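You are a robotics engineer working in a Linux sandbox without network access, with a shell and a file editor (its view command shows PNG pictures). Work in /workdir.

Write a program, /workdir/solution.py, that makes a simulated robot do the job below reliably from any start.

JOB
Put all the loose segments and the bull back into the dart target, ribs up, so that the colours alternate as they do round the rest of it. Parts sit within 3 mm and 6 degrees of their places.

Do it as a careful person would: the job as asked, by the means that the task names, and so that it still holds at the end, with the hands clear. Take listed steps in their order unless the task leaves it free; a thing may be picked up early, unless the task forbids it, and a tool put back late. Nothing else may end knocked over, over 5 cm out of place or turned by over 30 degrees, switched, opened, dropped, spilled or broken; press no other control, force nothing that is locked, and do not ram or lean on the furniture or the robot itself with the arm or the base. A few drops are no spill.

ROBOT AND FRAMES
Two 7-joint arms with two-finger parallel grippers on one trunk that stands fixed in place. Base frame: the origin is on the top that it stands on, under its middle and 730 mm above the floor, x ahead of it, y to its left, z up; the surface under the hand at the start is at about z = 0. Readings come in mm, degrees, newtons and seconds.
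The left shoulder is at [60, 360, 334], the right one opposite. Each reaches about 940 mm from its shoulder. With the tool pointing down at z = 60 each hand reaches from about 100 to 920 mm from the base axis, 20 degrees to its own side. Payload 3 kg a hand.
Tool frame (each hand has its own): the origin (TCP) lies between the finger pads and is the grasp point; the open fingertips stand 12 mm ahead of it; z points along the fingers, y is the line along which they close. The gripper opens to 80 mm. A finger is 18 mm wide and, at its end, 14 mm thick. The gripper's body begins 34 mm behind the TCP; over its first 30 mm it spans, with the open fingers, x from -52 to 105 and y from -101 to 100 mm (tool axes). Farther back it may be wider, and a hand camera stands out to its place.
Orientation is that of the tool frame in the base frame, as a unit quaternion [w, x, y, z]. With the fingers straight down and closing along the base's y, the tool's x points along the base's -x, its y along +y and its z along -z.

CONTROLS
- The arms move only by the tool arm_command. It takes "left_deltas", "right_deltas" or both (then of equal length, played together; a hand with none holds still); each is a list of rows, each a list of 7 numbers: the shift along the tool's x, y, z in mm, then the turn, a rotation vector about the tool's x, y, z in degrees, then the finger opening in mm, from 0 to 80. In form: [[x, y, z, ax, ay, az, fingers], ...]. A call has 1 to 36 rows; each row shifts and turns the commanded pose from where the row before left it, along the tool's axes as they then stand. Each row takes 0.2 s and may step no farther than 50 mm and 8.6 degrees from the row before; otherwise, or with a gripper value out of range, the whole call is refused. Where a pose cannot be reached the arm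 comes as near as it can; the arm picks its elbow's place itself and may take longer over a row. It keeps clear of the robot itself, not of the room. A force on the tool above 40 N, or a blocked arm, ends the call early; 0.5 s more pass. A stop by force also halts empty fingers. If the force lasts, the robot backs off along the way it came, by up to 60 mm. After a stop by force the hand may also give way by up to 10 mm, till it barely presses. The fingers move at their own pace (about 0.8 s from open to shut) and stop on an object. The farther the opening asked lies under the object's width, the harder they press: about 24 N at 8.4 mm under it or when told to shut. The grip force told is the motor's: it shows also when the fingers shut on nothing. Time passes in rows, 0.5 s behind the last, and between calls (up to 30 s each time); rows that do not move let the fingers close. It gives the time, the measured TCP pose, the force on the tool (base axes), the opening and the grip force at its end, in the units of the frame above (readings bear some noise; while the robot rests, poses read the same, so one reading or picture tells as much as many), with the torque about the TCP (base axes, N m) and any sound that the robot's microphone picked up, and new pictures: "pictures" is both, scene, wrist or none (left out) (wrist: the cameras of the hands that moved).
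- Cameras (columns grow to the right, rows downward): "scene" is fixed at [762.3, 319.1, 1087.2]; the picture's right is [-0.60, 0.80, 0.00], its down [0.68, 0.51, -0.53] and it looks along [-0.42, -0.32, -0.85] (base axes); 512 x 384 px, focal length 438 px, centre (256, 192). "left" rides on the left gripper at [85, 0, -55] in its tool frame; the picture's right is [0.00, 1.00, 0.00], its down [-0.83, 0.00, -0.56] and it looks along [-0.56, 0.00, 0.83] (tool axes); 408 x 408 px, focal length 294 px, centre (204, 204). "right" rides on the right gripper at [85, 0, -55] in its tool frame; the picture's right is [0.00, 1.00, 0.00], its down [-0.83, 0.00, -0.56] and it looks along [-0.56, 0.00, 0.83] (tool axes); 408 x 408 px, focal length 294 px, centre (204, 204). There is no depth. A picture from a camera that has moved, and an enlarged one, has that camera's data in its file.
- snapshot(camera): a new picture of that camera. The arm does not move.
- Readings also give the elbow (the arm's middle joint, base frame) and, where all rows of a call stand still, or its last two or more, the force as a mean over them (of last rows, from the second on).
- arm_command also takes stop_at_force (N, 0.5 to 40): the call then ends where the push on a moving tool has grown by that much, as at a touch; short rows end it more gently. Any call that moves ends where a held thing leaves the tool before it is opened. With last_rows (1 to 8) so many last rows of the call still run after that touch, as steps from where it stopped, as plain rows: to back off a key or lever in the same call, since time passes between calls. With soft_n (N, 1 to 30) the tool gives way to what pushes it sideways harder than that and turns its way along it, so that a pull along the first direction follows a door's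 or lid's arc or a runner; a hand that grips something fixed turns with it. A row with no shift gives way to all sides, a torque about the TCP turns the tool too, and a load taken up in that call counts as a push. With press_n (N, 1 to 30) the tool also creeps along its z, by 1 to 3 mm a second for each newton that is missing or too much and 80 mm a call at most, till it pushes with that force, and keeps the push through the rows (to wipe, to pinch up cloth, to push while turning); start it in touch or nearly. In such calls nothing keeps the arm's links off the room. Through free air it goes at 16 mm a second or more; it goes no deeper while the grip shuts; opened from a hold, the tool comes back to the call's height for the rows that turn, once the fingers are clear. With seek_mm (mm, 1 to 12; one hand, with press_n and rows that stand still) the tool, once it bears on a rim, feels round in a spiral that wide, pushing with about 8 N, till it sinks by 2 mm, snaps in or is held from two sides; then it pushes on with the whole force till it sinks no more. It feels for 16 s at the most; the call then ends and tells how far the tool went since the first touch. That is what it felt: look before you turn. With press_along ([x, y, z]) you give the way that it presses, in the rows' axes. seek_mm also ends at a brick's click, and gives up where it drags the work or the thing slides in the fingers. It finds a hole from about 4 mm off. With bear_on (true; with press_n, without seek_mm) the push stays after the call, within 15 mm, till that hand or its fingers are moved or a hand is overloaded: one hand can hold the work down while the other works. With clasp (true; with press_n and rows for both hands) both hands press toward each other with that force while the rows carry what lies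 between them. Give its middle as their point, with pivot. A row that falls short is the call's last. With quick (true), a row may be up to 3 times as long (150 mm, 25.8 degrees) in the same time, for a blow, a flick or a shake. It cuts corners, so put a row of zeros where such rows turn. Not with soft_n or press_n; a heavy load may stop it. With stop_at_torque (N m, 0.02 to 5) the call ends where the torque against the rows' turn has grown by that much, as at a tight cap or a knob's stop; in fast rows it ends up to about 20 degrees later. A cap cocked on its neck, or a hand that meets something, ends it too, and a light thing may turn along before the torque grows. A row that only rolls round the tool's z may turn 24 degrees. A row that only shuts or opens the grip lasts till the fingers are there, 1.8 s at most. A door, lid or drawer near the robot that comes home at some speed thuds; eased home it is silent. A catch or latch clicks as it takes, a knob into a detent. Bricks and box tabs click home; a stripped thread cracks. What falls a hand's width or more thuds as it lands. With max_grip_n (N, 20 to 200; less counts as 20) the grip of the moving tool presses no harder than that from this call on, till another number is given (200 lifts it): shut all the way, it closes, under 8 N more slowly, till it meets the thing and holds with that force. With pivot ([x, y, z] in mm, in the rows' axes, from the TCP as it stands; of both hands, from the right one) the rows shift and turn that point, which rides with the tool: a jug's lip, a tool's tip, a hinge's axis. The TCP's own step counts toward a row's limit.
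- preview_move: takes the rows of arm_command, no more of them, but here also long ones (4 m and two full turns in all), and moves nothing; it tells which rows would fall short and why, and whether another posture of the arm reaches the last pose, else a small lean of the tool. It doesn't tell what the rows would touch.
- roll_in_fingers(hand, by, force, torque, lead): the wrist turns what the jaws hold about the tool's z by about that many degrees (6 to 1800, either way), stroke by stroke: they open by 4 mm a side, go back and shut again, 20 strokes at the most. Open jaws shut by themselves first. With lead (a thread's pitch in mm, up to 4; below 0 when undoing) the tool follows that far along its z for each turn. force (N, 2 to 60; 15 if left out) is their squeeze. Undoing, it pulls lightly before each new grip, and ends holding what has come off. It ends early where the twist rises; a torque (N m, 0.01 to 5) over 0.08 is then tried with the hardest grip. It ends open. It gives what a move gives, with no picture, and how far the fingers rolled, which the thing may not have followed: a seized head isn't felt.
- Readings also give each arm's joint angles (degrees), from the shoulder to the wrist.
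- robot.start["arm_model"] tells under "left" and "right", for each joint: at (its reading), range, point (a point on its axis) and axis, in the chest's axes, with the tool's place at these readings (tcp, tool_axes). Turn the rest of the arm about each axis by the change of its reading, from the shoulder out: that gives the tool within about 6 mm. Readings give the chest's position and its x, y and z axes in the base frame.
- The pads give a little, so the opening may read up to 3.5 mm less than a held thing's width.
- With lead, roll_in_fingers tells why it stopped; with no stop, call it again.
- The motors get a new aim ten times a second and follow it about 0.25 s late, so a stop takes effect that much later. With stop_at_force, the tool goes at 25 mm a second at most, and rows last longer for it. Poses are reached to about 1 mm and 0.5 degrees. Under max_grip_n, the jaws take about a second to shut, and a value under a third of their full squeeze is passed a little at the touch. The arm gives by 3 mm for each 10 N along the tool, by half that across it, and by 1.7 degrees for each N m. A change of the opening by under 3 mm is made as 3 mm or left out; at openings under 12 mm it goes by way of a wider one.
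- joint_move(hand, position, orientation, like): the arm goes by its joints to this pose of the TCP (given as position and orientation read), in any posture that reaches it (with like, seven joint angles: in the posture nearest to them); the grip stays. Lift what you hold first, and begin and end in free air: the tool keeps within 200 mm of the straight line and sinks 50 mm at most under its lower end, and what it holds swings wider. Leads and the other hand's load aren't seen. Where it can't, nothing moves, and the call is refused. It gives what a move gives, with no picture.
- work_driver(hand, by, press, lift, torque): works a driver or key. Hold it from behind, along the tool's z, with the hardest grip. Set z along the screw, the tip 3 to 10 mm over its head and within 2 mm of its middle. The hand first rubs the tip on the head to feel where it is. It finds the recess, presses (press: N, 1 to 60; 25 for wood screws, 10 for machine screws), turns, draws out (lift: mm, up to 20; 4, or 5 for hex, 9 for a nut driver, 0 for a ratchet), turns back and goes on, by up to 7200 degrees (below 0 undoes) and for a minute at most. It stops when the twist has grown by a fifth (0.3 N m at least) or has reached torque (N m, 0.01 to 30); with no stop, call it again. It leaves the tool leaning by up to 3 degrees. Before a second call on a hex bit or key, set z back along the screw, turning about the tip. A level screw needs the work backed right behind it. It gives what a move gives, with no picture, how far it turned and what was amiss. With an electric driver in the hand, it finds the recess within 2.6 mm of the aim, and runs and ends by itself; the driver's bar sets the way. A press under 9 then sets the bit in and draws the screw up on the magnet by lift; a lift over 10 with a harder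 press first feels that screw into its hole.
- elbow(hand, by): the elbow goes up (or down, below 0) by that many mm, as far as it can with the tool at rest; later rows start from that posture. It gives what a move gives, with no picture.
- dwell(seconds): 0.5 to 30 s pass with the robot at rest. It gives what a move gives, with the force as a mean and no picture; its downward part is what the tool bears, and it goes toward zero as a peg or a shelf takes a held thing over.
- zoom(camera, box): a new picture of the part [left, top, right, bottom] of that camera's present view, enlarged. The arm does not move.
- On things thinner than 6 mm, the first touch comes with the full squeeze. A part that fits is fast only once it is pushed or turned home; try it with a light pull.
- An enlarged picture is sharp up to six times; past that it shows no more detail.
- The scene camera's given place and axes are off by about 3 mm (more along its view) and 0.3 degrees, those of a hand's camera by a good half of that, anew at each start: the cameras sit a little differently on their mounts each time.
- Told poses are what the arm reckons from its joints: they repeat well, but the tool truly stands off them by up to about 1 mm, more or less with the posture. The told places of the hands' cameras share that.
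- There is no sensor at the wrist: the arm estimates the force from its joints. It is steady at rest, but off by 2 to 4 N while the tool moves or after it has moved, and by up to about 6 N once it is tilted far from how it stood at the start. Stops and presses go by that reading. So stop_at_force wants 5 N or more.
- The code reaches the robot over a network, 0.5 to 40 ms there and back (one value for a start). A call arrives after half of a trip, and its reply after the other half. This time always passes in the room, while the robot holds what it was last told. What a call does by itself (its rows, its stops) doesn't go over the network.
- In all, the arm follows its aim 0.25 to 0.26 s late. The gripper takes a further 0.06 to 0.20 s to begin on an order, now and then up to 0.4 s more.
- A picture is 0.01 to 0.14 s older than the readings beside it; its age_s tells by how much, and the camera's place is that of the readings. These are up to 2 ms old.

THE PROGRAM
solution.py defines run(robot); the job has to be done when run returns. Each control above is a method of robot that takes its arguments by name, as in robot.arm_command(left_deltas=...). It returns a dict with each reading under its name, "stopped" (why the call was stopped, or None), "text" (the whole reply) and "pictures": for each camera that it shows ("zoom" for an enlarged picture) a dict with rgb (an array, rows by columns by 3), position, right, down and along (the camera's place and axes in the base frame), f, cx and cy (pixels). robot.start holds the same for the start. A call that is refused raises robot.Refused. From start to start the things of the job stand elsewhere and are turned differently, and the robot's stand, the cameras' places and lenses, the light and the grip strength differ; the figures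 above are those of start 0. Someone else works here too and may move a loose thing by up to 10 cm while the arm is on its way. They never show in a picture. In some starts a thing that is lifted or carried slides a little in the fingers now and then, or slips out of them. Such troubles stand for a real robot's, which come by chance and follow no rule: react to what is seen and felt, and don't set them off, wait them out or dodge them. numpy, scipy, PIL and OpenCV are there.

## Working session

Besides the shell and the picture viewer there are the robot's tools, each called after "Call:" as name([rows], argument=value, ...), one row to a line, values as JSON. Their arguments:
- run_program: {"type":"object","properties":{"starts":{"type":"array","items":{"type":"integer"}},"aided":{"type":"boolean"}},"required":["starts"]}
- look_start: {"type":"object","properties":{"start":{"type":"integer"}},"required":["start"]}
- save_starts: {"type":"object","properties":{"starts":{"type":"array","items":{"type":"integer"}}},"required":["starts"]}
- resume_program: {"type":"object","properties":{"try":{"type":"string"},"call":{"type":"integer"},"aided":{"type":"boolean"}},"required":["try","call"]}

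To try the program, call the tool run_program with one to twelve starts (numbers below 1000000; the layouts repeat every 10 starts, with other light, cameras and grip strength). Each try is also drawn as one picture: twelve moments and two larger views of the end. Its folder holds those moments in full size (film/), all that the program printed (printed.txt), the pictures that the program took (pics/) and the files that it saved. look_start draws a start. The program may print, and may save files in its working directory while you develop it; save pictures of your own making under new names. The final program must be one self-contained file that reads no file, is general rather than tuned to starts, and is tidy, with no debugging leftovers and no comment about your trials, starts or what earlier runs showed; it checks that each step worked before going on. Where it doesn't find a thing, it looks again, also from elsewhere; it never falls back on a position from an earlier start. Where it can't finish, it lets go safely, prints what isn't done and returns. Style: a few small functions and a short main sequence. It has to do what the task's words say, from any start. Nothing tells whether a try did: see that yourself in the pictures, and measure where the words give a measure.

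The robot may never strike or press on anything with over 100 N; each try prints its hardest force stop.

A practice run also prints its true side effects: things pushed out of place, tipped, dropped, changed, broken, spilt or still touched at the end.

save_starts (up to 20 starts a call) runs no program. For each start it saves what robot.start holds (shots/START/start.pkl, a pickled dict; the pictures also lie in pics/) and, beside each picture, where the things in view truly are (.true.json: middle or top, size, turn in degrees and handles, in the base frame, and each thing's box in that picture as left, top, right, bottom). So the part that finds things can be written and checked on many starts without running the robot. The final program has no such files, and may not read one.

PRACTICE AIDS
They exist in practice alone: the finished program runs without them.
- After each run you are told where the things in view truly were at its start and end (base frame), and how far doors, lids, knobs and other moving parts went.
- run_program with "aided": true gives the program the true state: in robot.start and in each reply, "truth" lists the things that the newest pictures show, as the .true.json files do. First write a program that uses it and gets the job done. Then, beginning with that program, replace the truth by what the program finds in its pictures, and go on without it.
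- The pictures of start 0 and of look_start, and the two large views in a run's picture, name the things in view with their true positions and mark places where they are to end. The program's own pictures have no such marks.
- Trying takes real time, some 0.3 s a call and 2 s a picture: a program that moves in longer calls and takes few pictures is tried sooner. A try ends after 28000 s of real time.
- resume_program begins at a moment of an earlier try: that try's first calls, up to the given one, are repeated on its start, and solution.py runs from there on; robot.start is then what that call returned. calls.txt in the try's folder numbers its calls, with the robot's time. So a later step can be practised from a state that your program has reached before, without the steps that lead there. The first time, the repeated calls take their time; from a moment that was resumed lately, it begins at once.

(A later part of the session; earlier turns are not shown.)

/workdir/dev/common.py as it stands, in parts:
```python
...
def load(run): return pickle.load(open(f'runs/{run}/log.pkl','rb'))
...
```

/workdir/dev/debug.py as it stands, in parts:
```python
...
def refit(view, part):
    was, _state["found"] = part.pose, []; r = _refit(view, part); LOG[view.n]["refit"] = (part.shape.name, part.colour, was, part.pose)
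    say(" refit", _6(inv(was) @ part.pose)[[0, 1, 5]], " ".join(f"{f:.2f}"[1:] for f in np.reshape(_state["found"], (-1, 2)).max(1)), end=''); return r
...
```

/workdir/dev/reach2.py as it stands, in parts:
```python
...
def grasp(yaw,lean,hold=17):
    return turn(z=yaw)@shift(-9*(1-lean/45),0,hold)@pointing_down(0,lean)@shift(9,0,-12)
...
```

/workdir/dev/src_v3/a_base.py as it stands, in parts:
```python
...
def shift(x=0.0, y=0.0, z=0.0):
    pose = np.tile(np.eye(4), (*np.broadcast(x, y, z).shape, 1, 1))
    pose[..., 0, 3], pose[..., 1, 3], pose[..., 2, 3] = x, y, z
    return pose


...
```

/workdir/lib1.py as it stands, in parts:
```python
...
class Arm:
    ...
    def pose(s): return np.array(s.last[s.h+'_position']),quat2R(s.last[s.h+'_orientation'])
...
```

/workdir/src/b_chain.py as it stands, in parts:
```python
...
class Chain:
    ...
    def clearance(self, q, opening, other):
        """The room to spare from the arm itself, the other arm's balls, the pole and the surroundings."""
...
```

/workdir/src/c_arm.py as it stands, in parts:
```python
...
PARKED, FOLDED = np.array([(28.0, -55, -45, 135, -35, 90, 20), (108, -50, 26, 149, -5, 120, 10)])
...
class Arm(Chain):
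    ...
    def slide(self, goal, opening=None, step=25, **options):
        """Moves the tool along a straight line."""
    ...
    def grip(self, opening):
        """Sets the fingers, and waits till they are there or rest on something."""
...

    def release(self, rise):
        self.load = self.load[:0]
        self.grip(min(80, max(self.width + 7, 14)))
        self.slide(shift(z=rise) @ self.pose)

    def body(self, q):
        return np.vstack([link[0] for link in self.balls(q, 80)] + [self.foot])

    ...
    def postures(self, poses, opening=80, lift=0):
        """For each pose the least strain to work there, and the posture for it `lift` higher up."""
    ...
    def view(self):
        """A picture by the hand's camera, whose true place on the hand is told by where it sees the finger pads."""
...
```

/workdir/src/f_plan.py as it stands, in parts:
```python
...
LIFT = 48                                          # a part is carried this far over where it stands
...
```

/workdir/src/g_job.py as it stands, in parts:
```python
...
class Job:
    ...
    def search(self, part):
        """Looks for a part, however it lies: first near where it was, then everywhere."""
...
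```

```bash
cd /workdir; cat src/f_*.py src/g_*.py
```

```text
# ---------------------------------------------------------------- planning

LIFT = 48                                          # a part is carried this far over where it stands
UP = shift(z=LIFT)
LEANS = (0, 13, 26, -13, -21)
FAIR = 10                                          # a move that costs more is a tight or a shaky one


@dataclass
class Grasp:
    """A way to hold a part. Its poses are the tool's, in the frame of the part or of the place that it goes to."""
    take: np.ndarray                               # before the fingers shut
    hold: np.ndarray                               # once they have centred the part
    put: np.ndarray
    width: float
    opening: float
    cost: float


@dataclass
class Move:
    """A part's way to a cell, or to a spot on the table from which it can be taken to one."""
    cost: float
    arm: Arm
    part: Thing
    grasp: Grasp
    goal: Thing
    postures: tuple                                # over the part and over the goal


def top_grasps(shape):
    """The grasps by the top that fit between the ribs on the board, with the fingertips just clear of the body."""
    grasps = []
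    for yaw in shape.grips:
        for lean in LEANS:
            corner, width = 9 * np.sign(lean), shape.span(yaw + 90)
            tool = (turn(z=yaw) @ shift(corner * (abs(lean) / 45 - 1), 0, shape.height - 9) @ pointing_down(0, lean)
                    @ shift(corner, 0, -12))
            grasps.append(Grasp(tool, tool, tool, width, width + 12, abs(lean) / 13))
    return grasps


def pinch(shape, tools):
    """Where on the tool's y the two pads meet a part, the lesser of their areas on it, and how askew they are."""
    x, y, z = np.moveaxis(moved(np.float32(inv(tools)), np.float32(shape.skin[:700])), 2, 0)
    between, facing = (abs(x) < 9) & (z < 11), np.float32(tools[:, :3, 1] @ shape.normals[:700].T)
    ends = [np.where(between, side * y, -99).max(1) for side in (1, -1)]
    areas = [(between & (z > -6) & (side * y > end[:, None] - 3) & (side * facing > 0.9)).mean(1)
             for side, end in zip((1, -1), ends)]
    axis = abs(tools[:, :3, 1])
    square = np.maximum(axis[:, 2], norm(axis[:, :2], axis=1)) if shape.round else axis.max(1)
    return -ends[1], ends[0], 4 * len(shape.skin) * np.minimum(*areas), np.degrees(np.arccos(square.clip(0, 1)))


def righting(shape, holds):
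    """For each hold, how the tool stands in the frame of a spot to leave the part as upright as it can, and the cost."""
    tools = pointing_down(0, np.arange(-42, 65, 4))
    ups = tools[:, 2, :3] @ np.swapaxes(holds[:, :3, :3], 1, 2)
    rest = (ups @ holds[:, :3, 3:])[..., 0] - (ups @ shape.skin[:100].T).min(-1)
    least = np.maximum(3 - moved(tools, UNDERSIDE)[..., 2].min(-1), 1 - moved(tools, FINGERS)[..., 2].min(-1))
    height = np.maximum(rest, least)
    tilt = np.degrees(np.arccos(np.clip(abs(ups[..., 2]) if shape.round else ups[..., 2], -1, 1)))
    cost = tilt / 4 + (height - rest) / 2 + angle(tools[:, 2, :3], np.array([0, 0, -1])) / 26
    best = np.arange(len(holds)), cost.argmin(1)
    parts = tools[best[1]] @ inv(holds)
    return inv(standing(*parts[:, :2, 3].T, -height[best], heading(parts))) @ tools[best[1]], cost[best]


def rate(part, relief, robot, tools):
    """The fields of the grasps with these poses of the tool, and by how much each is short of room."""
    takes = inv(part.pose) @ tools
    low, high, area, askew = pinch(part.shape, takes)
    aside, opening = (low + high) / 2, 2 * np.maximum(high, -low).clip(0) + 3 * relief.margin
    holds = takes @ shift(y=aside.clip(-40, 40))
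    balls = np.concatenate([hand_balls(lift @ tools, opening) for lift in (shift(), UP)], 1)
    room, (puts, cost) = gap(balls, robot), righting(part.shape, holds)
    cost += (120 / (area + 1) + askew / 3 + norm((part.pose @ holds)[:, :2, 3] - part.middle[:2], axis=1) / 12
             + abs(aside) / 5 + abs(tools[:, 2, 0]) * 2 + abs(tools[:, 2, 1]) * 8)
    lacks = [-room - RESERVE, (20 - area) / 4, opening - 80, relief.margin - 1 - relief.room(tools, UNDERSIDE).min(1),
             0.5 - relief.room(tools, finger_points(opening)).min(1)]
    return (takes, holds, puts, high - low, opening, cost), crowding(room), np.clip(lacks, 0, None).sum(0)


def any_grasps(part, relief, feet):
    """For each turn and lean of the tool a good grasp of a part, however it lies, found by jiggling the tool."""
    robot = np.vstack([feet + [0, 0, 0, FROM_ARMS], POLE + [0, 0, 0, FROM_POLE]])
    robot = robot[np.argsort(norm(robot[:, :3] - part.middle, axis=1) - robot[:, 3])[:14]]
    seeds = np.array([(heading(part.pose) + yaw, lean, 0, *part.middle + [0, 0, 12])
                      for yaw in range(0, 360, 30) for lean in range(-38, 60, 12)])
    settings, leeway = seeds, np.array([15, 8, 25, 40, 40, 40])

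    def rated(settings):
        yaw, lean, roll, *place = settings.T
        return rate(part, relief, robot, shift(*place) @ pointing_down(yaw, lean) @ turn(x=roll))

    for spread in np.geomspace(8, 0.5, 60 // relief.margin):
        steps = RANDOM.normal(0, spread, (20, *seeds.shape)) * (RANDOM.random((20, *seeds.shape)) < 0.5)
        trials = np.clip(np.vstack([[settings], settings + steps]), seeds - leeway, seeds + leeway).reshape(-1, 6)
        fields, crowded, lack = rated(trials)
        best = (fields[-1].clip(0, 60) + crowded.clip(0, 11) + 6 * lack + 3 * (lack > 0)).reshape(-1, len(seeds)).argmin(0)
        settings = trials[best * len(seeds) + np.arange(len(seeds))]
    fields, _, lack = rated(settings)
    return [Grasp(*row) for row, short in zip(zip(*fields), lack) if not short]


def reach(arm, things, grasps, tool, relief=None):
    """For each thing and grasp the strain of the arm to "take" or to "put" there, and its posture over the thing."""
    tools = np.array([thing.pose for thing in things])[:, None] @ [getattr(grasp, tool) for grasp in grasps]
    opening = np.tile([grasp.opening if tool == "take" else grasp.width + 7 for grasp in grasps], (len(things), 1))
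    free = norm(tools[..., :2, 3] - arm.shoulder[:2], axis=-1) < 900
    if relief:
        free &= relief.admits(tools, opening)
    strain, q = np.full(free.shape, np.inf), np.zeros((*free.shape, 7))
    if free.any():
        strain[free], q[free] = arm.postures(tools[free], opening[free], LIFT)
    return strain, q


def cheapest(moves):
    return min((move for move in moves if move and np.isfinite(move.cost)), key=lambda move: move.cost, default=None)


def arm_move(arm, part, grasps, goals, reliefs, onward=0):
    """An arm's easiest move of a part to one of the goals. `onward` says how hard it is to go on from each."""
    strain, above = reach(arm, [part], grasps, "take", reliefs[0])
    strain = strain[0] + [grasp.cost + FAIR * sum(norm(axes - (part.pose @ grasp.take)[:3, :3]) < 0.4 for axes in part.failed)
                          for grasp in grasps]
    usable = [index for index in np.argsort(strain)[:8 if reliefs[1] else None] if np.isfinite(strain[index])]
    if not usable:
        return None
    more, q = reach(arm, goals, [grasps[index] for index in usable], "put", reliefs[1])
    total = strain[usable] + (more.T + onward).T + 6 * FAIR * (arm.behind(q) != arm.behind(above[0, usable]))
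    goal, best = np.unravel_index(total.argmin(), total.shape)
    return Move(total[goal, best], arm, part, grasps[usable[best]], goals[goal], (above[0, usable[best]], q[goal, best]))


def direct_move(arms, part, cells, relief):
    return cheapest(arm_move(arm, part, top_grasps(part.shape), cells, (relief, None)) for arm in arms)


def relay_move(arms, part, cells, reliefs, spots):
    """A move, with any grasp, to a spot from which one of the arms can take the part to a cell."""
    shape, tops = part.shape, top_grasps(part.shape)
    spots = [Thing(shape, part.colour, pose) for spot in spots for pose in standing(*spot, 0, np.arange(0, 360, 30))
             if reliefs[1].room(pose, shape.skin * [1.2, 1.2, 1]).min() >= 0]
    onward = np.full(len(spots), np.inf)
    for arm in arms:
        last = reach(arm, cells, tops, "put")[0].min(0) + [grasp.cost for grasp in tops]
        best = [index for index in np.argsort(last)[:4] if np.isfinite(last[index])]
        if best and spots:
            first = reach(arm, spots, [tops[index] for index in best], "take", reliefs[1])[0]
            onward = np.minimum(onward, (first + last[best]).min(1))
    onward += [(apart(spot.pose, part.pose) + apart(spot.pose, cells[0].pose)) / 300 for spot in spots]
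    good = np.flatnonzero(np.isfinite(onward))
    grasps = any_grasps(part, reliefs[0], np.vstack([arm.foot for arm in arms]))
    return cheapest(arm_move(arm, part, grasps, [spots[index] for index in good], reliefs, onward[good])
                    for arm in arms if grasps and len(good))


# ---------------------------------------------------------------- the job

LOOKOUTS = np.array([(x, side * y, 0) for side in (1, -1) for x, y in ((150, 580), (460, 540), (460, 170), (150, 150))])
ALL_ROUND = ((0, 0, 200), (120, 0, 150), (0, 120, 150), (-120, 0, 150), (0, -120, 150))
ORDER = (WIDE, NARROW, LONG, RING, SHORT, PLUG)     # large cells are filled first, so that nothing can fall into them


class Job:
    """What is known of the board, its cells and the loose things, and the steps that fill the cells."""

    def __init__(self, robot):
        self.robot, self.arms = robot, (Arm(robot, "left"), Arm(robot, "right"))
        self.arms[0].other, self.arms[1].other = self.arms[::-1]
        self.board, self.last = None, None
        self.cells, self.filled, self.fixed, self.things, self.spots = [], [], [], [], []

    def park(self):
        for arm in sorted(self.arms, key=lambda arm: abs(arm.pose[1, 3])):
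            arm.park()

    def known(self, but=None):
        return [thing for thing in self.fixed + self.filled + self.things if thing is not but]

    def book(self, part):
        """Counts a cell as filled if the part is in it."""
        for cell in [cell for cell in self.cells if cell.like(part) and norm(cell.middle - part.middle) < 2]:
            self.cells.remove(cell)
            self.filled.append(cell)
            self.things = [thing for thing in self.things if thing is not part]

    # ---- finding things

    def peer(self, point, offset):
        """A picture of a point by whichever arm gets there, or None."""
        for arm in self.arms[::1 if point[1] > 0 else -1]:
            with suppress(Trouble):
                return arm.peer(point, offset)
        return None

    def find_board(self):
        guess = rough_board(View(self.robot.snapshot(camera="scene")["pictures"]["scene"]))[0]
        for point in [guess[:3, 3], *LOOKOUTS]:
            for _ in range(2):
                view = self.peer(point, (0, 0, 470))
                pose, strength = rough_board(view) if view else (None, 0)
                if strength < 1500:
                    break
                if apart(pose, shift(*point)) < 30:
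                    pose, found = fit_board(view, pose, 4)
                    if found > 0.3:
                        self.board = standing(*pose[:2, 3], 0, heading(pose))
                        return self.read_board(view)
                point = pose[:3, 3]
        raise Trouble("the target wasn't found")

    def read_board(self, view):
        """An empty cell looks black, so a black one is taken to be empty along with the coloured ones of its sector."""
        for sector in sectors(self.board):
            bare = all(looks_empty(view, cell) for cell in sector if cell.colour in ("red", "green"))
            for cell in sector:
                empty = bare and (cell.colour == "black" or looks_empty(view, cell))
                (self.cells if empty else self.fixed).append(cell)
        self.observe(view)

    def observe(self, view):
        """Adds what a view shows on the table to what is known; of two sightings the clearer one counts."""
        for seen in things_on_table(view, self.board) if view else []:
            known = [thing for thing in self.things if thing.colour == seen.colour and norm(thing.middle - seen.middle) < 22]
            if not known:
                self.things.append(seen)
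            elif seen.score > known[0].score:
                known[0].shape, known[0].pose, known[0].score = seen.shape, seen.pose, seen.score

    def wanted(self):
        """The known parts that fit an empty cell."""
        return [thing for thing in self.things if any(map(thing.like, self.cells)) and thing.tries < 12]

    def missing(self):
        """The parts that empty cells need and that aren't among the known things."""
        return [Thing(cell.shape, cell.colour, cell.pose) for index, cell in enumerate(self.cells)
                if sum(map(cell.like, self.cells[:index + 1])) > sum(map(cell.like, self.things))]

    def survey(self):
        for x, y in ((0, 0), (70, 90), (70, -90)):
            for point in LOOKOUTS + [x, y, 0] if self.missing() else []:
                self.observe(self.peer(point, (x, y, 430)))

    def inspect(self, part, point):
        """Looks at a place from all round. If the part is there, it's added to the known things."""
        views = [view for view in (self.peer(point, offset) for offset in ALL_ROUND) if view]
        images = [evidence(view, part.colour, self.board, self.known()) for view in views]
        pose, score = locate(views, images, Relief(self.board, self.known(), 0), part.shape, point) if len(views) > 1 else (None, 0)
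        if score < 0.35:
            return False
        part.pose, part.score = pose, np.inf
        x, y, z = part.middle - [0, 0, part.shape.middle[2]]
        level = abs(pose[2, 2]) if part.shape.round else pose[2, 2]
        if z < 4 and level > 0.95:
            part.pose = standing(x, y, 0, heading(pose)) @ shift(*-part.shape.middle[:2])
        self.things.append(part)
        if level > 0.998:
            self.book(part)
        return True

    def search(self, part):
        """Looks for a part, however it lies: first near where it was, then everywhere."""
        self.things, last, tried = [thing for thing in self.things if thing is not part], np.r_[part.middle[:2], 22], []
        for point in [last, self.board[:3, 3], *LOOKOUTS]:
            view = self.peer(point, (0, 0, 330 if point is last else 450))
            pixels = blobs(view, evidence(view, part.colour, self.board, self.known()), 22) if view else []
            leads = sorted((view.ground(pixel, 22) for pixel in pixels), key=lambda lead: norm(lead - point))
            for lead in [lead for lead in leads if norm(lead - point) < 130][:1] + [last] if point is last else leads[:3]:
                if all(norm(lead - other) > 35 for other in tried):
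                    tried.append(lead)
                    if self.inspect(part, lead):
                        return
        print(f"the {part.colour} {part.shape.name} wasn't found")

    def check_board(self):
        view = self.peer(self.board[:3, 3], (0, 0, 430))
        for cell in [cell for cell in self.filled if view and cell.colour != "black" and looks_empty(view, cell)]:
            self.filled.remove(cell)
            self.cells.append(cell)

    # ---- choosing the next move

    def plan(self, part, margin):
        turns = range(0, 360, 45) if part.shape.round else [0]
        cells = [Thing(cell.shape, cell.colour, cell.pose @ turn(z=yaw)) for cell in self.cells if cell.like(part) for yaw in turns]
        reliefs = Relief(self.board, self.known(), margin), Relief(self.board, self.known(but=part), 4)
        move = direct_move(self.arms, part, cells, reliefs[0]) if part.stands else None
        if move and move.cost < FAIR:
            return move
        spots = [spot for spot in self.spots + [part.middle[:2]] if norm(spot - self.board[:2, 3]) > RIM + 50
                 and all(norm(spot - thing.middle[:2]) > 65 for thing in self.known(but=part))]
        return cheapest([move, relay_move(self.arms, part, cells, reliefs, spots)])

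    def next_move(self):
        """Stays with the part in hand. Awkward ones are put off, since the others may make room for them."""
        def urgency(part):
            from_robot = norm(part.middle - [0, np.clip(part.middle[1], -360, 360), 0])
            return part is not self.last, part.put_off, ORDER.index(part.shape), -from_robot

        for part in 2 * sorted(self.wanted(), key=urgency):
            move = self.plan(part, 4) or self.plan(part, 2)
            if move and (move.cost < FAIR or part.put_off or not part.stands):
                self.last, part.tries = part, part.tries + 1
                return move
            part.put_off += 1
        return None

    # ---- the steps of a move

    def approach(self, move):
        """Brings the hand over the part, looks at it, and tells whether the move still suits it."""
        arm, part, grasp, planned = move.arm, move.part, move.grasp, move.part.pose
        arm.grip(80 if arm.clearance(move.postures[0], 80, arm.other.body(PARKED))[0] > 0 else grasp.opening)
        arm.travel(move.postures[0], UP @ planned @ grasp.take)
        if part.stands and not refit(arm.view(), part) and np.isfinite(part.score):
            self.search(part)
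            return False
        turned = norm(turn_of(inv(planned) @ part.pose))
        if turned < 3 and apart(planned, part.pose) < 1.5:
            return True
        return turned < 15 and np.isfinite(reach(arm, [part], [grasp], "take", Relief(self.board, self.known(), 1))[0]).all()

    def pick(self, move):
        arm, part, grasp = move.arm, move.part, move.grasp
        goal = part.pose @ grasp.take
        if not arm.slide(UP @ goal, grasp.opening):
            raise Trouble("the hand doesn't get over the part")
        arm.touch(goal)
        if norm(arm.pose[:3, 3] - goal[:3, 3]) > 4:
            raise Trouble("the fingers don't get down to the part")
        arm.grip(0)
        if not max(4, grasp.width - 12) < arm.width < grasp.width + 6:
            raise Trouble("the fingers don't hold the part")
        if not part.stands and not arm.touch(shift(z=9) @ arm.aim):
            raise Trouble("what the fingers hold doesn't come loose")
        arm.load = moved(inv(grasp.hold), np.vstack(part.shape.corners))
        self.things.remove(part)
        if part.stands:
            self.spots.append(part.middle[:2])
        if not arm.slide(UP @ goal):
            raise Trouble("the part wasn't lifted")

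    def look_at_held(self, arm, part, held):
        """The part's pose in the tool's frame, and a view of what lies beyond it."""
        view = arm.view()
        held = in_hand(view, evidence(view, part.colour, self.board, self.known()), part.shape, arm.pose, held)
        for corners in part.shape.corners:
            view.paint(view.free, moved(arm.pose @ held, corners), 0, grow=5)
        return held, view

    def insert(self, move):
        """Lowers the held part into its cell, as the hand's camera sees the two, and gives that place."""
        arm = move.arm
        held, _ = self.look_at_held(arm, move.part, inv(move.grasp.hold))
        arm.travel(move.postures[1], UP @ move.goal.pose @ move.grasp.put)
        for _ in range(2):
            held, view = self.look_at_held(arm, move.part, held)
            board, found = fit_board(view, self.board, 6)
            place = board @ inv(self.board) @ move.goal.pose
            goal = place @ inv(held)
            if found < 0.25 or not arm.slide(shift(z=30) @ goal):
                raise Trouble("the part can't be set over its cell")
            arm.touch(goal, step=1)
            if 2 < arm.pose[2, 3] - goal[2, 3] < BODY + 3:
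                arm.seek()
            if arm.pose[2, 3] - goal[2, 3] < 4:
                return standing(*place[:2, 3], CELL_FLOOR, heading(place))
            arm.slide(shift(z=goal[2, 3] + LIFT - arm.pose[2, 3]) @ arm.pose)
        raise Trouble("the part doesn't go into its cell")

    def tamp(self, move, place):
        """Lets go of a part in its cell and presses on it with shut fingers, to feel whether it's home."""
        arm, on_top = move.arm, shift(z=9) @ place @ move.grasp.put
        move.part.pose = move.goal.pose
        arm.release(18)
        arm.slide(shift(z=9) @ on_top)
        arm.grip(0)
        arm.touch(shift(z=-6) @ on_top)
        if abs(arm.pose[2, 3] - on_top[2, 3]) > 2.2:
            raise Trouble("the part isn't home")
        arm.slide(shift(z=LIFT - 9) @ on_top)
        self.book(move.part)

    def set_down(self, move):
        arm, part, goal = move.arm, move.part, move.goal.pose @ move.grasp.put
        arm.travel(move.postures[1], UP @ goal)
        arm.touch(shift(z=-3) @ goal)
        if norm(arm.pose[:3, 3] - goal[:3, 3]) > 15:
            raise Trouble("the part doesn't get down to the table")
        arm.release(LIFT)
        stood, part.pose, part.score = part.stands, move.goal.pose, 0
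        self.things.append(part)
        if not stood:
            self.search(part)

    def recover(self, move):
        """Takes a part that is still held back to where it lay, frees the hand, and looks where the part is now."""
        arm, part = move.arm, move.part
        with suppress(Trouble):
            if len(arm.load) and arm.width > 4:
                arm.slide(shift(z=max(0, LIFT - moved(arm.pose, arm.load)[:, 2].min())) @ arm.pose)
                arm.travel(move.postures[0], UP @ part.pose @ move.grasp.take)
        with suppress(Trouble):
            if len(arm.load) and arm.width > 4:
                arm.touch(shift(z=-3 - moved(arm.pose, arm.load)[:, 2].min()) @ arm.pose)
        if len(arm.load):
            part.pose = arm.pose @ inv(move.grasp.hold)
        arm.release(np.clip(110 - arm.pose[2, 3], 0, 80))
        self.search(part)

    def fill_cells(self):
        while move := self.next_move():
            axes = (move.part.pose @ move.grasp.take)[:3, :3]
            try:
                if self.approach(move):
                    self.pick(move)
                    if apart(move.goal.pose, self.board) > RIM:
                        self.set_down(move)
                    else:
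                        self.tamp(move, self.insert(move))
            except Trouble as trouble:
                print(f"{move.part}: {trouble}")
                move.part.failed.append(axes)
                self.recover(move)


def run(robot):
    job = Job(robot)
    try:
        job.park()
        job.find_board()
        job.survey()
        for _ in range(3):
            job.fill_cells()
            job.check_board()
            if not job.cells:
                break
            for part in job.wanted() + job.missing():
                job.search(part)
        job.park()
    except Trouble as trouble:
        print(trouble)
    for cell in job.cells:
        print("not done:", cell)
```

```bash
cd /workdir; cat dev/debug.py; cat dev/digest.py; cat dev/finals.py
```

```text
# ======== dev only
import pickle, time, builtins
np.set_printoptions(precision=1, suppress=True, linewidth=200)
LOG, _calls, _state, _file = [], [0], {"t": 0, "carries": 0}, open("dev.txt", "w")
def say(*a, **k): builtins.print(*a, file=_file, flush=True, **k)
def print(*a): say("\n!!", *a); builtins.print(*a)
def _wrap(cls, name, after=None, before=None):
    f = getattr(cls, name)
    def g(self, *a, **k):
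        if before: before(self, *a)
        r = f(self, *a, **k)
        if after: after(self, r, *a)
        return r
    setattr(cls, name, g)
def _6(p): return np.r_[p[:3, 3], turn_of(p)]
def _ln(t): return round(np.degrees(np.arcsin(np.clip(t[2, 0], -1, 1))))
_note = Arm.note
def note(self, reply):
    _note(self, reply); self.reply = reply; _calls[0] += reply is not self.robot.start; _state["t"] = reply["time"]
    s = reply.get("stopped")
    if time.time() - _T0 > CAP: raise SystemExit("dev wall cap")
    if s and not any(w in s for w in ("it sank and bears", "changed by as much")): say("\n    STOP", round(reply["time"]), "call", _calls[0], s[:170], self.pose[:3, 3], self.width)
    for line in reply.get("text", "").split("\n"):
        if "sound" in line.lower() or "thud" in line: say("\n    SOUND", line[:120])
Arm.note = note
_call, _cf = Arm.call, open("calls_dev.txt", "w")
def call(self, control, goal, **k):
    try: return _call(self, control, goal, **k)
    finally:
        r = self.reply; builtins.print(_calls[0], round(r["time"], 1), self.name[0], control, {a: b for a, b in k.items() if a in ("stop_at_force", "seek_mm")}, "goal", _6(goal), "miss", (self.pose - goal)[:3, 3], round(norm(turn_of(inv(goal) @ self.pose)), 1), "q", self.q, "F", r[self.name + "_force"], "w", self.width, (r["stopped"] or "")[:70], file=_cf, flush=True)
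Arm.call = call
_vi = View.__init__
def vi(self, picture):
    _calls[0] += 1; _vi(self, picture); self.n = len(LOG); LOG.append(dict(picture=picture, fits=[]))
View.__init__ = vi
def _things(j): return {k: [(t.shape.name, t.colour, t.pose.copy()) for t in getattr(j, k)] for k in ("things", "fixed", "filled", "cells")}
_wrap(Arm, "view", lambda a, v: LOG[v.n].update(arm=a.name, tool=a.pose, width=a.width, q=a.q, camera=v.camera))
_wrap(Job, "find_board", lambda j, r: (say("board", _6(j.board), len(j.cells)), LOG[0].update(board=j.board)))
_wrap(Job, "survey", lambda j, r, *a: (LOG[0].update(survey=_things(j), n=len(LOG)), say("survey", len(LOG), "views", len([t for t in j.things if t.shape is not BLOCK]), "parts", len([t for t in j.things if t.shape is BLOCK]), "blocks", [f"{t} {t.score:.2f}" for t in j.things if t.score < .35])))
def _move(j, m):
    t, u = m.part.pose @ m.grasp.take, m.goal.pose @ m.grasp.put
    say(f"\n[v{len(LOG)} t{_state['t']:.0f} c{_calls[0]}] {m.part} {m.arm.name[0]} y{(heading(t) - heading(m.part.pose)) % 360:.0f} l{_ln(t)}>{_ln(u)} w{m.grasp.width:.0f}/{m.grasp.opening:.0f} c{m.cost:.1f} ->", m.goal.pose[:2, 3], "RELAY" * int(m.goal.pose[2, 3] < 3), end='')
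_wrap(Job, "approach", before=_move)
_wrap(Job, "search", before=lambda j, p: say("\n  search", p, "c", _calls[0], "v", len(LOG), end=''))
def _inspected(j, r, p, point): LOG[-1].update(inspect=dict(_state.pop("locate", {}), colour=p.colour, shape=p.shape.name, point=point, known=_state["known"])); say("\n   inspect", point, r, "v", len(LOG), p.middle if r else "", "x,z", p.pose[:3, 0] * 10, p.pose[:3, 2] * 10, end='')
_wrap(Job, "inspect", _inspected, lambda j, p, point: _state.update(known=_things(j)))
_locate, _refit, _fit = locate, refit, fit
def locate(views, *a):
    r = _locate(views, *a); _state["locate"] = dict(views=[v.n for v in views], pose=r[0], score=r[1]); say(f"\n   locate {len(views)} views {r[1]:.2f}", end=''); return r
def refit(view, part):
    was, _state["found"] = part.pose, []; r = _refit(view, part); LOG[view.n]["refit"] = (part.shape.name, part.colour, was, part.pose)
    say(" refit", _6(inv(was) @ part.pose)[[0, 1, 5]], " ".join(f"{f:.2f}"[1:] for f in np.reshape(_state["found"], (-1, 2)).max(1)), end=''); return r
def fit(view, edges, pose, spread, reach, signed=False):
    r = _fit(view, edges, pose, spread, reach, signed)
    if spread[-1] == 8 and spread[0] == 3: _state["found"].append(r[1])
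    elif signed and spread[0] == 5 and reach == 6:
        LOG[view.n]["fits"].append((getattr(edges, "__self__", None) and edges.__self__.name, pose, r[0], r[1]))
        say(" |", "B" if signed else "P", _6(inv(pose) @ r[0])[:3 if signed else 6], round(r[1], 2), end='')
    return r
_in_hand = in_hand
def in_hand(view, image, shape, tool, held):
    r = _in_hand(view, image, shape, tool, held); LOG[view.n]["held"] = (shape.name, held, r); d = _6(inv(held) @ r)
    say(" | P" + " SLID" * int(norm(d[:3]) > 3 or norm(d[3:5]) > 4), d, end=''); return r
def _touched(a, r, goal): _state["goal"] = goal; say(f" T{(a.pose - goal)[2, 3]:.1f}", end='')
_wrap(Arm, "touch", _touched)
_wrap(Job, "pick", lambda j, r, m: say(f" w{m.arm.width:.1f}", end=''))
_wrap(Arm, "seek", lambda a, r: say(" SEEK", (a.pose - _state["goal"])[:3, 3], end=''))
def _drop(arm, q, pose=None):
    if len(arm.load) and sys._getframe(2).f_code.co_name == "insert":
        _state["carries"] += 1
        if _state["carries"] in DROPS:
            rng = np.random.default_rng(_state["carries"] + int(abs(arm.pose[0, 3]) * 10))
            share = rng.uniform(*DROPS[_state["carries"]])
            stops = [arm.q] + arm.route(arm.q, q); k = share * (len(stops) - 1); i = min(int(k), len(stops) - 2)
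            mid = stops[i] + (k - i) * (stops[i + 1] - stops[i]); load, arm.load = arm.load, arm.load[:0]
            _travel(arm, mid)
            goal = shift(*rng.normal(0, 12, 2), 0) @ arm.aim @ turn(z=rng.normal(0, 5))
            say("\n  INJECTED DROP at", arm.pose[:3, 3], "c", _calls[0]); arm.slide(goal, arm.width + 16); arm.grip(0); arm.load = load
            raise Trouble("the part slipped out")
import sys
_travel = Arm.travel
_wrap(Arm, "travel", before=_drop)
_run = run
def run(robot):
    t = time.time(); snap = robot.snapshot
    def snapshot(**k):
        r = snap(**k); TRUTH[len(LOG)] = r.get("truth"); return r
    robot.snapshot = snapshot
    try: _run(robot)
    finally: LOG[0]["truth"] = TRUTH; pickle.dump(LOG, open("log.pkl", "wb")); say("\nwall", round(time.time() - t), "cpu", round(time.process_time()), "robot", round(_state["t"]))
TRUTH, DROPS, _T0, CAP = {}, {}, time.time(), 1500
import sys,re,glob
for d in sorted(sum([glob.glob(f'runs/{a}*') for a in sys.argv[1:]],[])):
    try: t=open(d+'/dev.txt').read()
    except: continue
    L=t.split('\n'); print('==',d[5:],L[1][:110] if len(L)>1 else '','| moves',t.count('\n[v'),'seeks',t.count('SEEK'),'|',L[-2] if len(L)>1 else '')
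    for i,l in enumerate(L[2:-2],2):
        nxt=L[i+1]
        if not l.startswith('[v') and l.strip() or 'SLID' in l or l.count('SEEK')>1 or nxt.startswith(('!!','    STOP','  search')) and l.strip():
            l=re.sub(r'\s+',' ',l); l=re.sub(r' \| B \[[^\]]*\]','',l); l=re.sub(r'\| P \[[^\]]*\] ','',l); print('  ',l[:250])
exec(open('dev/common.py').read())
ims=[]
for d in sorted(sum([glob.glob(f'runs/{a}*') for a in sys.argv[1:]],[])):
    LOG=load(d[5:]); v=view_of(LOG[-1]); im=crop(v,bright(v),LOG[0]['board'][:3,3]+[0,0,22],235,380)
    cv2.putText(im,d[9:],(4,16),0,.55,(255,0,255),2); ims.append(im)
sheet(ims,4)
```

```bash
cd /workdir; python dev/digest.py 027; grep -n "RELAY" runs/02[67]*/dev.txt | cut -c1-260 | head -40
```

```text
== 027_start34 survey 10 views 18 parts 4 blocks [] | moves 23 seeks 1 | wall 478 cpu 88 robot 975
   [v10 t59 c39] black wide segment at 467, -543 r y90 l26>26 w24/36 c4.1 -> [ 249.7 -166.9] refit [ 1. -1.5 0.1] .97 .34 .31 .26 T0.6 w22.9 | P SLID [ 0. 1.4 -3. 0.8 0.3 0.1] 0.76 T0.5 T6.8
   [v58 t751 c471] black wide segment at 339, 86 l y180 l0>0 w8/20 c0.6 -> [ 264.2 -259.4] refit [-1.4 -0.2 0.4] .85 .38 .26 .36 T0.1 w7.0 | P SLID [-0.7 -0.2 -3.9 0.3 0.2 -0.2] 0.78 T0.8 T6.1
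   [v65 t880 c542] green long ring segment at 198, -415 r y90 l54>54 w8/27 c10.6 -> [340.4 85.3] RELAY refit [ 0.7 -1.4 -0.3] .87 .14 .37 .15 T-0.1
    STOP 904 call 552 stopped in row 1 (right hand): the force on the tool passed its limit at 40 N (the readings are from after the stop); the commanded pose is now the measured one [ 199.9 -417.6 31.9] 7.3
    w7.3 T4.4
== 027_start35 survey 10 views 18 parts 4 blocks [] | moves 35 seeks 4 | wall 970 cpu 311 robot 1719
   [v45 t589 c355] red short ring segment at 256, 403 l y0 l42>42 w20/33 c9.9 -> [ 459.4 -184.7] RELAY refit [ 0.5 -0.6 -4.3] .81 .36 .47 .35 T-0.0 w19.2
    STOP 626 call 372 stopped in row 1 (left hand): the held thing left the tool; the commanded pose is now the measured one [ 458.9 -184.1 77.8] 0.0
   !! red short ring segment at 256, 403: the part slipped out
    search red short ring segment at 459, -184 c 374 v 46
    locate 5 views 0.93
    inspect [ 458.6 -184.5 22. ] True v 52 [ 458.2 -184.8 13. ] x,z [-10. -0.1 0. ] [ 0. 0. 10.]
   [v52 t663 c393] red short ring segment at 458, -185 r y90 l0>0 w8/20 c0.0 -> [235.1 176.1] refit [0.4 0.2 0.5] .80 .19 .54 .20 T-0.1
   !! red short ring segment at 457, -185: the fingers don't hold the part
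    search red short ring segment at 457, -185 c 401 v 53
    locate 5 views 0.93
    inspect [ 458.9 -185. 22. ] True v 59 [ 458.6 -185. 13. ] x,z [-10. -0.1 0. ] [ 0. 0. 10.]
   [v73 t965 c558] black wide segment at -20, -215 r y270 l42>42 w53/65 c10.9 -> [ 455.1 -180.3] RELAY
   !! black wide segment at -20, -215: the right arm finds no clear way
    search black wide segment at -20, -215 c 560 v 73
    locate 2 views 0.98
    inspect [ -14. -212. 22.] True v 76 [ -20.5 -216.5 13. ] x,z [8.5 5.3 0. ] [ 0. 0. 10.]
   [v76 t1016 c581] black wide segment at -20, -216 r y270 l50>50 w53/65 c21.3 -> [ 455.1 -180.3] RELAY refit [-0.4 -0.1 0.2] .97 .32 .31 .32 T0.5 w52.2
   !! black wide segment at -20, -216: the right arm finds no clear way
    T3.5
    search black wide segment at -20, -216 c 594 v 77
    locate 2 views 0.98
    inspect [ -18.8 -214. 22. ] True v 80 [ -20.4 -215.7 13. ] x,z [8.5 5.3 0. ] [ 0. 0. 10.]
   [v80 t1056 c602] black wide segment at -20, -215 r y254 l55>54 w40/53 c29.6 -> [ 455.1 -180.3] RELAY refit [-0.1 -0.2 -0. ] .97 .30 .32 .30 T-0.4 w39.0
   !! black wide segment at -20, -216: the right arm finds no clear way
    T3.3
    search black wide segment at -20, -215 c 615 v 81
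    locate 2 views 0.98
    inspect [ -16.8 -212.6 22. ] True v 84 [ -18.5 -214.7 13. ] x,z [8.7 4.9 0. ] [ 0. 0. 10.]
   [v84 t1094 c623] black wide segment at -18, -214 r y285 l55>54 w25/38 c28.7 -> [ 455.1 -180.3] RELAY refit [-0.4 -0.2 -0.2] .98 .36 .32 .35 T0.3 w24.0
   !! black wide segment at -18, -215: the right arm finds no clear way
    T3.3
    search black wide segment at -18, -214 c 636 v 85
    locate 2 views 0.98
    inspect [ -16.6 -211.6 22. ] True v 88 [ -18.6 -213.1 13. ] x,z [8.6 5. 0. ] [ 0. 0. 10.]
   [v88 t1133 c644] black wide segment at -18, -213 l y199 l51>50 w53/68 c22.9 -> [ 455.1 -180.3] RELAY refit [-0.1 1.4 -0.4] .87 .44 .36 .43 T-0.4 w51.2
    STOP 1179 call 662 stopped (left hand): the held thing left the tool; the commanded pose is now the measured one [ 266.6 -218.4 65.9] 0.0
   !! black wide segment at -19, -212: the part slipped out
    search black wide segment at 255, -230 c 664 v 89
    locate 5 views 0.97
    inspect [ 196.6 -240. 22. ] True v 95 [ 193.2 -238.1 13. ] x,z [ 5.3 -8.5 0. ] [ 0. 0. 10.]
   [v95 t1220 c690] black wide segment at 194, -239 l y90 l-21>-21 w24/36 c2.5 -> [214. 89.2] refit [-0.4 2.5 -0.2] .94 .38 .32 .32 T0.6 w23.2 0.44 T13.3 SEEK [-2.6 2.7 4.8] | P SLID [-0.2 3.3 0.2 10.6 0.7 -0.7] 0.45 T13.5 SEEK [-1.4 1. -0.4] T5.8
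   [v100 t1323 c742] green long ring segment at 458, -180 r y180 l-13>-13 w20/32 c2.1 -> [180.9 243.2] refit [-0. 0. -0.] .04 .02 .04 .02
    search green long ring segment at 458, -180 c 749 v 101
    locate 5 views -1.02
    inspect [ 458.7 -180.8 22. ] False v 107 x,z [-5. 8.7 0. ] [ 0. 0. 10.]
    SOUND heard: thud
    locate 5 views 0.92
    inspect [395.6 157.6 22. ] True v 113 [386. 160.4 36.2] x,z [ -0.9 -10. -0. ] [ 0.1 0. -10. ]
   [v113 t1390 c780] green long ring segment at 386, 159 r y90 l-33>62 w15/28 c30.4 -> [ 455.1 -180.3] RELAY T0.5 T0.1 w14.6 T3.6
    search green long ring segment at 455, -180 c 800 v 113
    locate 5 views 0.96
    inspect [ 481.9 -207.6 22. ] True v 119 [ 481.2 -209.8 7. ] x,z [-0.1 -0.2 10. ] [-4.5 -8.9 -0.2]
   [v119 t1459 c814] green long ring segment at 487, -198 r y1 l-34>50 w58/70 c11.6 -> [ 481.2 -209.8] RELAY T1.3 T0.4 w57.2
    STOP 1496 call 830 stopped in row 1 (right hand): the held thing left the tool; the commanded pose is now the measured one [ 486.9 -206.4 63.3] 21.8
    T50.7
   !! green long ring segment at 487, -198: the part doesn't get down to the table
    search green long ring segment at 482, -210 c 833 v 119
    locate 5 views 0.97
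    inspect [ 526.3 -190.9 22. ] True v 125 [ 526.6 -187.1 6.7] x,z [ 0.1 0. -10. ] [-6.4 7.6 -0. ]
   [v125 t1523 c849] green long ring segment at 535, -197 l y110 l-34>50 w57/69 c9.9 -> [ 458.2 -179.9] RELAY T0.4 T0.3 w56.0 T3.6
    search green long ring segment at 458, -180 c 870 v 125
    locate 5 views 0.96
    inspect [ 457.7 -179.7 22. ] True v 131 [ 457.7 -179. 13. ] x,z [-8.7 -5. 0. ] [ 0. 0. 10.]
   [v131 t1599 c888] green long ring segment at 457, -179 r y180 l-13>-13 w20/32 c1.9 -> [180.9 243.2] refit [-1. -0.4 0.3] .72 .14 .45 .12 T0.3 w19.2 | P SLID [ 0.2 0.1 -3.3 0.5 0.1 -1.2] 0.73 T0.6 T6.6
== 027_start38 survey 10 views 19 parts 4 blocks ['black narrow segment at 178, -28 0.27'] | moves 24 seeks 4 | wall 538 cpu 118 robot 1048
   [v23 t234 c146] black narrow segment at 296, -422 l y270 l-21>-21 w24/36 c2.0 -> [ 330.2 -124.6] refit [ 0. -0. 0.] .10 .02 .07 .02
    search black narrow segment at 296, -422 c 154 v 24
    locate 5 views 0.94
    inspect [ 366.9 -441.8 22. ] True v 30 [ 384.3 -444.6 13. ] x,z [-9.8 2. 0. ] [ 0. 0. 10.]
runs/026_start30/dev.txt:14:[v40 t389 c275] red long ring segment at 240, -437 r y91 l50>50 w8/21 c9.8 -> [530.7  67. ] RELAY refit [-1.4 -0.5  0.1] .90 .21 .44 .21 T-0.1 w7.2 T3.1
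runs/026_start30/dev.txt:25:[v60 t669 c449] black wide segment at 191, -670 r y180 l2>2 w47/60 c6.8 -> [530.7  67. ] RELAY refit [ 1.2 -0.   0.5] .93 .27 .31 .24 T0.2 w46.7 T3.1
runs/026_start30/dev.txt:27:[v64 t747 c491] red short ring segment at 146, -475 r y255 l54>54 w18/30 c15.8 -> [529.4  66. ] RELAY refit [1.2 0.4 2.5] .72 .19 .40 .22 T-0.7 w14.5 T2.8
runs/026_start31/dev.txt:8:[v22 t223 c139] black narrow segment at 265, -503 r y0 l34>34 w21/33 c7.7 -> [374.8 144.6] RELAY refit [-1.   0.   0.2] .96 .06 .19 .15 T-0.2 w19.9 T3.2
runs/026_start31/dev.txt:16:[v44 t535 c340] red short ring segment at 257, -448 r y270 l38>38 w16/28 c8.6 -> [374.8 144.6] RELAY refit [ 1.4 -0.1 -0.6] .88 .26 .44 .26 T-0.1 w14.7 T4.1
runs/026_start31/dev.txt:19:[v51 t657 c410] red short ring segment at 171, 184 r y180 l-2>-2 w35/47 c3.3 -> [464.7 200. ] RELAY refit [-0.2 -0.8 -2.4] .77 .19 .44 .20 T0.3 w34.0 T3.4
runs/026_start31/dev.txt:22:[v58 t764 c476] black wide segment at 112, -562 r y270 l38>38 w53/65 c9.7 -> [375.2 144.2] RELAY refit [-0.3  0.5  0.2] .83 .32 .31 .28 T-0.2 w51.6 T2.7
runs/026_start31/dev.txt:24:[v62 t839 c521] yellow wide segment at 21, 108 r y275 l50>50 w52/64 c14.2 -> [375.2 144.2] RELAY refit [-1.4  1.5 -0.9] .93 .30 .33 .40 T0.1 w50.9 T3.4
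runs/026_start31/dev.txt:26:[v66 t919 c566] red long ring segment at 95, -481 r y75 l50>50 w20/32 c18.6 -> [375.  143.4] RELAY refit [-0.8 -1.1  0.9] .80 .11 .43 .10 T-0.1 w14.6 T2.6
runs/026_start32/dev.txt:6:[v16 t134 c92] yellow wide segment at 113, 152 r y360 l-2>-2 w47/59 c9.7 -> [ 531.3 -461.7] RELAY refit [0.2 2.3 0.4] .85 .42 .35 .43 T0.1 w46.5 T3.2
runs/026_start32/dev.txt:15:[v41 t427 c297] red long ring segment at 223, -519 r y90 l50>50 w15/27 c9.1 -> [550.8  96.6] RELAY refit [ 0.6 -0.7  1.6] .88 .17 .40 .14 T-0.4 w14.5 T3.2
runs/026_start32/dev.txt:24:[v61 t649 c435] red short ring segment at 252, -439 r y90 l42>42 w16/28 c8.2 -> [550.8  96.6] RELAY refit [-0.6 -1.1  1.3] .74 .27 .51 .31 T0.5 w14.7 T4.0
runs/026_start32/dev.txt:26:[v65 t755 c482] red short ring segment at 107, 39 r y90 l-30>-30 w16/29 c9.0 -> [309.   87.7] RELAY refit [-1.2  1.9  0.5] .53 .37 .44 .28 T0.5 w14.5 T3.4
runs/026_start32/dev.txt:29:[v72 t877 c557] black wide segment at 186, -657 r y0 l-18>-18 w47/60 c7.4 -> [549.3  96.4] RELAY refit [0.3 0.1 0.9] .83 .35 .30 .37 T0.5 w46.2 T3.8
runs/026_start33/dev.txt:18:[v52 t587 c382] black wide segment at 193, -627 r y0 l34>34 w49/61 c7.4 -> [398.2 132.6] RELAY refit [-0.2  0.3 -0.3] .77 .40 .25 .42 T-0.9 w47.7 T1.9
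runs/026_start33/dev.txt:20:[v56 t665 c427] yellow wide segment at 73, 154 r y180 l14>14 w8/20 c8.1 -> [398.2 132.6] RELAY refit [-0.3  1.3  1. ] .88 .39 .31 .40 T0.7 w7.0 T3.7
runs/026_start33/dev.txt:22:[v60 t752 c473] red long ring segment at 204, -513 r y90 l46>46 w15/28 c9.7 -> [398.1 132.1] RELAY refit [-0.6 -0.7 -0.7] .90 .09 .39 .09 T-0.1 w14.7 T3.0
runs/026_start33/dev.txt:24:[v64 t832 c518] red short ring segment at 201, -414 r y180 l50>50 w20/32 c10.9 -> [400.7 131.9] RELAY refit [1.2 1.3 1.9] .92 .26 .48 .23 T-0.2 w19.2 T2.9
runs/026_start34/dev.txt:14:[v35 t317 c208] red long ring segment at 277, -569 r y90 l26>26 w15/28 c7.9 -> [486.2 166.4] RELAY refit [-0.4  0.4 -1.3] .87 .05 .36 .11 T-0.0 w14.6 T3.8
runs/026_start34/dev.txt:23:[v60 t647 c425] black wide segment at 82, -545 r y90 l52>50 w52/65 c10.0 -> [338.5  86.3] RELAY refit [-0.1 -0.8  0.3] .89 .26 .31 .35 T-0.8 w51.7 T3.0
runs/026_start34/dev.txt:25:[v64 t722 c469] yellow wide segment at 116, 32 r y0 l-30>-30 w51/63 c6.7 -> [338.5  86.3] RELAY refit [-0.5 -0.8 -0.2] .85 .50 .35 .47 T-0.0 w49.9 T3.2
runs/026_start34/dev.txt:27:[v68 t802 c513] black narrow segment at 115, 219 r y270 l-22>-22 w24/36 c8.7 -> [338.5  86.3] RELAY refit [ 1.5 -0.1  1. ] .86 .11 .60 .08 T0.3 w22.9 T3.8
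runs/026_start34/dev.txt:29:[v72 t886 c560] green long ring segment at 199, -415 r y93 l46>46 w16/28 c12.0 -> [349.6  82.7] RELAY refit [ 0.  -0.3 -0.4] .86 .16 .39 .22 T0.2 w14.6 T4.2
runs/026_start35/dev.txt:14:[v35 t320 c195] red long ring segment at 210, -165 l y270 l2>2 w15/28 c5.0 -> [ 340.7 -215.4] RELAY refit [ 0.1 -0.2  1.2] .80 .11 .32 .08 T0.0 w14.4 T2.8
runs/026_start35/dev.txt:18:[v46 t516 c298] green short ring segment at 282, 475 l y180 l26>26 w35/47 c8.1 -> [ 460.5 -186.4] RELAY refit [ 0.  -0.3  0.4] .77 .31 .36 .30 T-0.1 w34.4 T3.3
runs/026_start35/dev.txt:20:[v50 t593 c342] red short ring segment at 257, 403 l y360 l50>50 w20/33 c9.6 -> [ 459.8 -185.8] RELAY refit [ 1.1 -0.3 -5.3] .74 .17 .44 .19 T-0.1 w19.4 T2.6
runs/026_start35/dev.txt:29:[v64 t766 c435] yellow wide segment at 162, 513 l y0 l50>50 w48/60 c9.2 -> [ 459.8 -185.8] RELAY refit [ 1.   0.2 -0.5] .77 .37 .37 .36 T-0.2 w47.6 T2.6
runs/026_start35/dev.txt:31:[v68 t840 c480] yellow wide segment at 182, -298 l y360 l-30>-30 w52/64 c7.6 -> [ 457.9 -186.1] RELAY refit [-0.9  0.5  0.4] .81 .56 .43 .53 T-0.2 w51.4 T2.8
runs/026_start35/dev.txt:33:[v72 t917 c525] black wide segment at -19, -215 r y270 l42>42 w53/67 c10.5 -> [ 455.8 -186.5] RELAY
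runs/026_start35/dev.txt:39:[v75 t944 c538] black wide segment at -20, -216 r y252 l53>54 w41/56 c19.2 -> [ 455.8 -186.5] RELAY refit [-0.5  0.2  0.2] .98 .33 .30 .31 T-0.1 w39.2
runs/026_start35/dev.txt:45:[v79 t982 c558] black wide segment at -17, -217 l y204 l54>54 w11/31 c25.7 -> [ 455.8 -186.5] RELAY refit [-0.2  2.4 -0.4] .93 .45 .37 .39 T-0.5 w7.2 T3.3
runs/026_start35/dev.txt:51:[v90 t1116 c633] yellow narrow segment at 279, 611 l y180 l26>26 w19/32 c7.0 -> [ 454.1 -181.5] RELAY refit [-1.  -1.1 -0.3] .93 .04 .23 .04 T-0.2 w19.0 T3.0
runs/026_start35/dev.txt:53:[v94 t1196 c677] green long ring segment at 185, 390 r y270 l-31>-30 w8/20 c13.4 -> [ 446.7 -170.4] RELAY refit [0.8 3.8 0.8] .76 .18 .44 .17 T0.6 w7.2 T2.4
runs/026_start35/dev.txt:55:[v98 t1264 c719] red short ring segment at 119, 9 r y181 l47>46 w20/32 c10.6 -> [ 446.7 -170.4] RELAY refit [ 0.9 -0.5  3.4] .82 .24 .48 .24 T-0.6 w19.2 T2.8
runs/026_start37/dev.txt:16:[v41 t378 c247] green bull ring at 202, -488 r y153 l54>54 w42/54 c7.7 -> [444.4  82.4] RELAY refit [ 1.2 -0.6  2. ] .78 T-0.8 w40.3 T2.4
runs/026_start37/dev.txt:21:[v52 t535 c351] red short ring segment at 97, 45 r y270 l-31>-30 w16/28 c7.8 -> [444.1  81.6] RELAY refit [-0.9 -0.1  0.8] .67 .17 .56 .23 T-0.3 w14.6 T2.9
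runs/026_start37/dev.txt:24:[v59 t647 c415] black wide segment at 177, -671 r y90 l-22>-22 w53/65 c7.0 -> [444.5  80.9] RELAY refit [-1.3  1.5  1.2] .85 .37 .32 .33 T-0.1 w51.7 T3.1
runs/026_start37/dev.txt:26:[v63 t737 c461] yellow wide segment at 62, 221 r y360 l-30>-30 w52/65 c9.4 -> [444.1  81.6] RELAY refit [ 0.9 -0.1 -0.4] .87 .53 .37 .53 T-0.1 w51.5 T3.0
runs/026_start37/dev.txt:28:[v67 t816 c506] black narrow segment at 58, 118 r y90 l14>14 w24/38 c10.3 -> [443.2  81.9] RELAY refit [ 0.1 -0.8 -0.3] .75 .07 .57 .06 T-0.1 w23.2 T3.2
runs/026_start37/dev.txt:30:[v71 t894 c552] red long ring segment at 182, -582 r y90 l38>38 w15/28 c12.6 -> [444.5  80.9] RELAY refit [-0.4 -0.7  0.3] .74 .09 .38 .09 T0.1 w14.6 T3.3
```

```bash
cd /workdir; python - <<'E'
import re
def sub(f,a,b):
    s=open(f).read(); assert s.count(a)==1,(f,a,s.count(a)); open(f,'w').write(s.replace(a,b))
sub('src/c_arm.py','''    def release(self, rise):
        self.load = self.load[:0]
        self.grip(min(80, max(self.width + 7, 14)))
        self.slide(shift(z=rise) @ self.pose)
''','''    def release(self, rise, opening=14):
        self.load = self.load[:0]
        self.grip(min(80, max(self.width + 7, opening)))
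        self.slide(shift(z=rise) @ self.pose)

    def open_wide(self, q, otherwise):
        """Opens the fingers all the way if the robot's own body leaves room for that in this posture."""
        self.grip(80 if self.clearance(q, 80, self.other.body(PARKED))[0] > 0 else otherwise)
''')
sub('src/f_plan.py','''[grasp.opening if tool == "take" else grasp.width + 7 for grasp in grasps]''','''[grasp.opening for grasp in grasps]''')
sub('src/g_job.py','''        arm.grip(80 if arm.clearance(move.postures[0], 80, arm.other.body(PARKED))[0] > 0 else grasp.opening)
''','''        arm.open_wide(move.postures[0], grasp.opening)
''')
sub('src/g_job.py','''        arm.release(LIFT)
        stood, part.pose, part.score = part.stands, move.goal.pose, 0
        self.things.append(part)
        if not stood:
            self.search(part)
''','''        arm.release(LIFT, move.grasp.opening)
        arm.open_wide(arm.q, arm.opening)
        stood, part.pose, part.score = part.stands, move.goal.pose, 0
        self.things.append(part)
        if not (stood and refit(arm.view(), part)):
            self.search(part)
''')
sub('src/g_job.py','''        arm.release(np.clip(110 - arm.pose[2, 3], 0, 80))
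        self.search(part)
''','''        arm.release(np.clip(110 - arm.pose[2, 3], 0, 80))
        arm.open_wide(arm.q, arm.opening)
        self.search(part)
''')
E
./build.sh "CAP=1800"
```

```text
1489 solution.py
```

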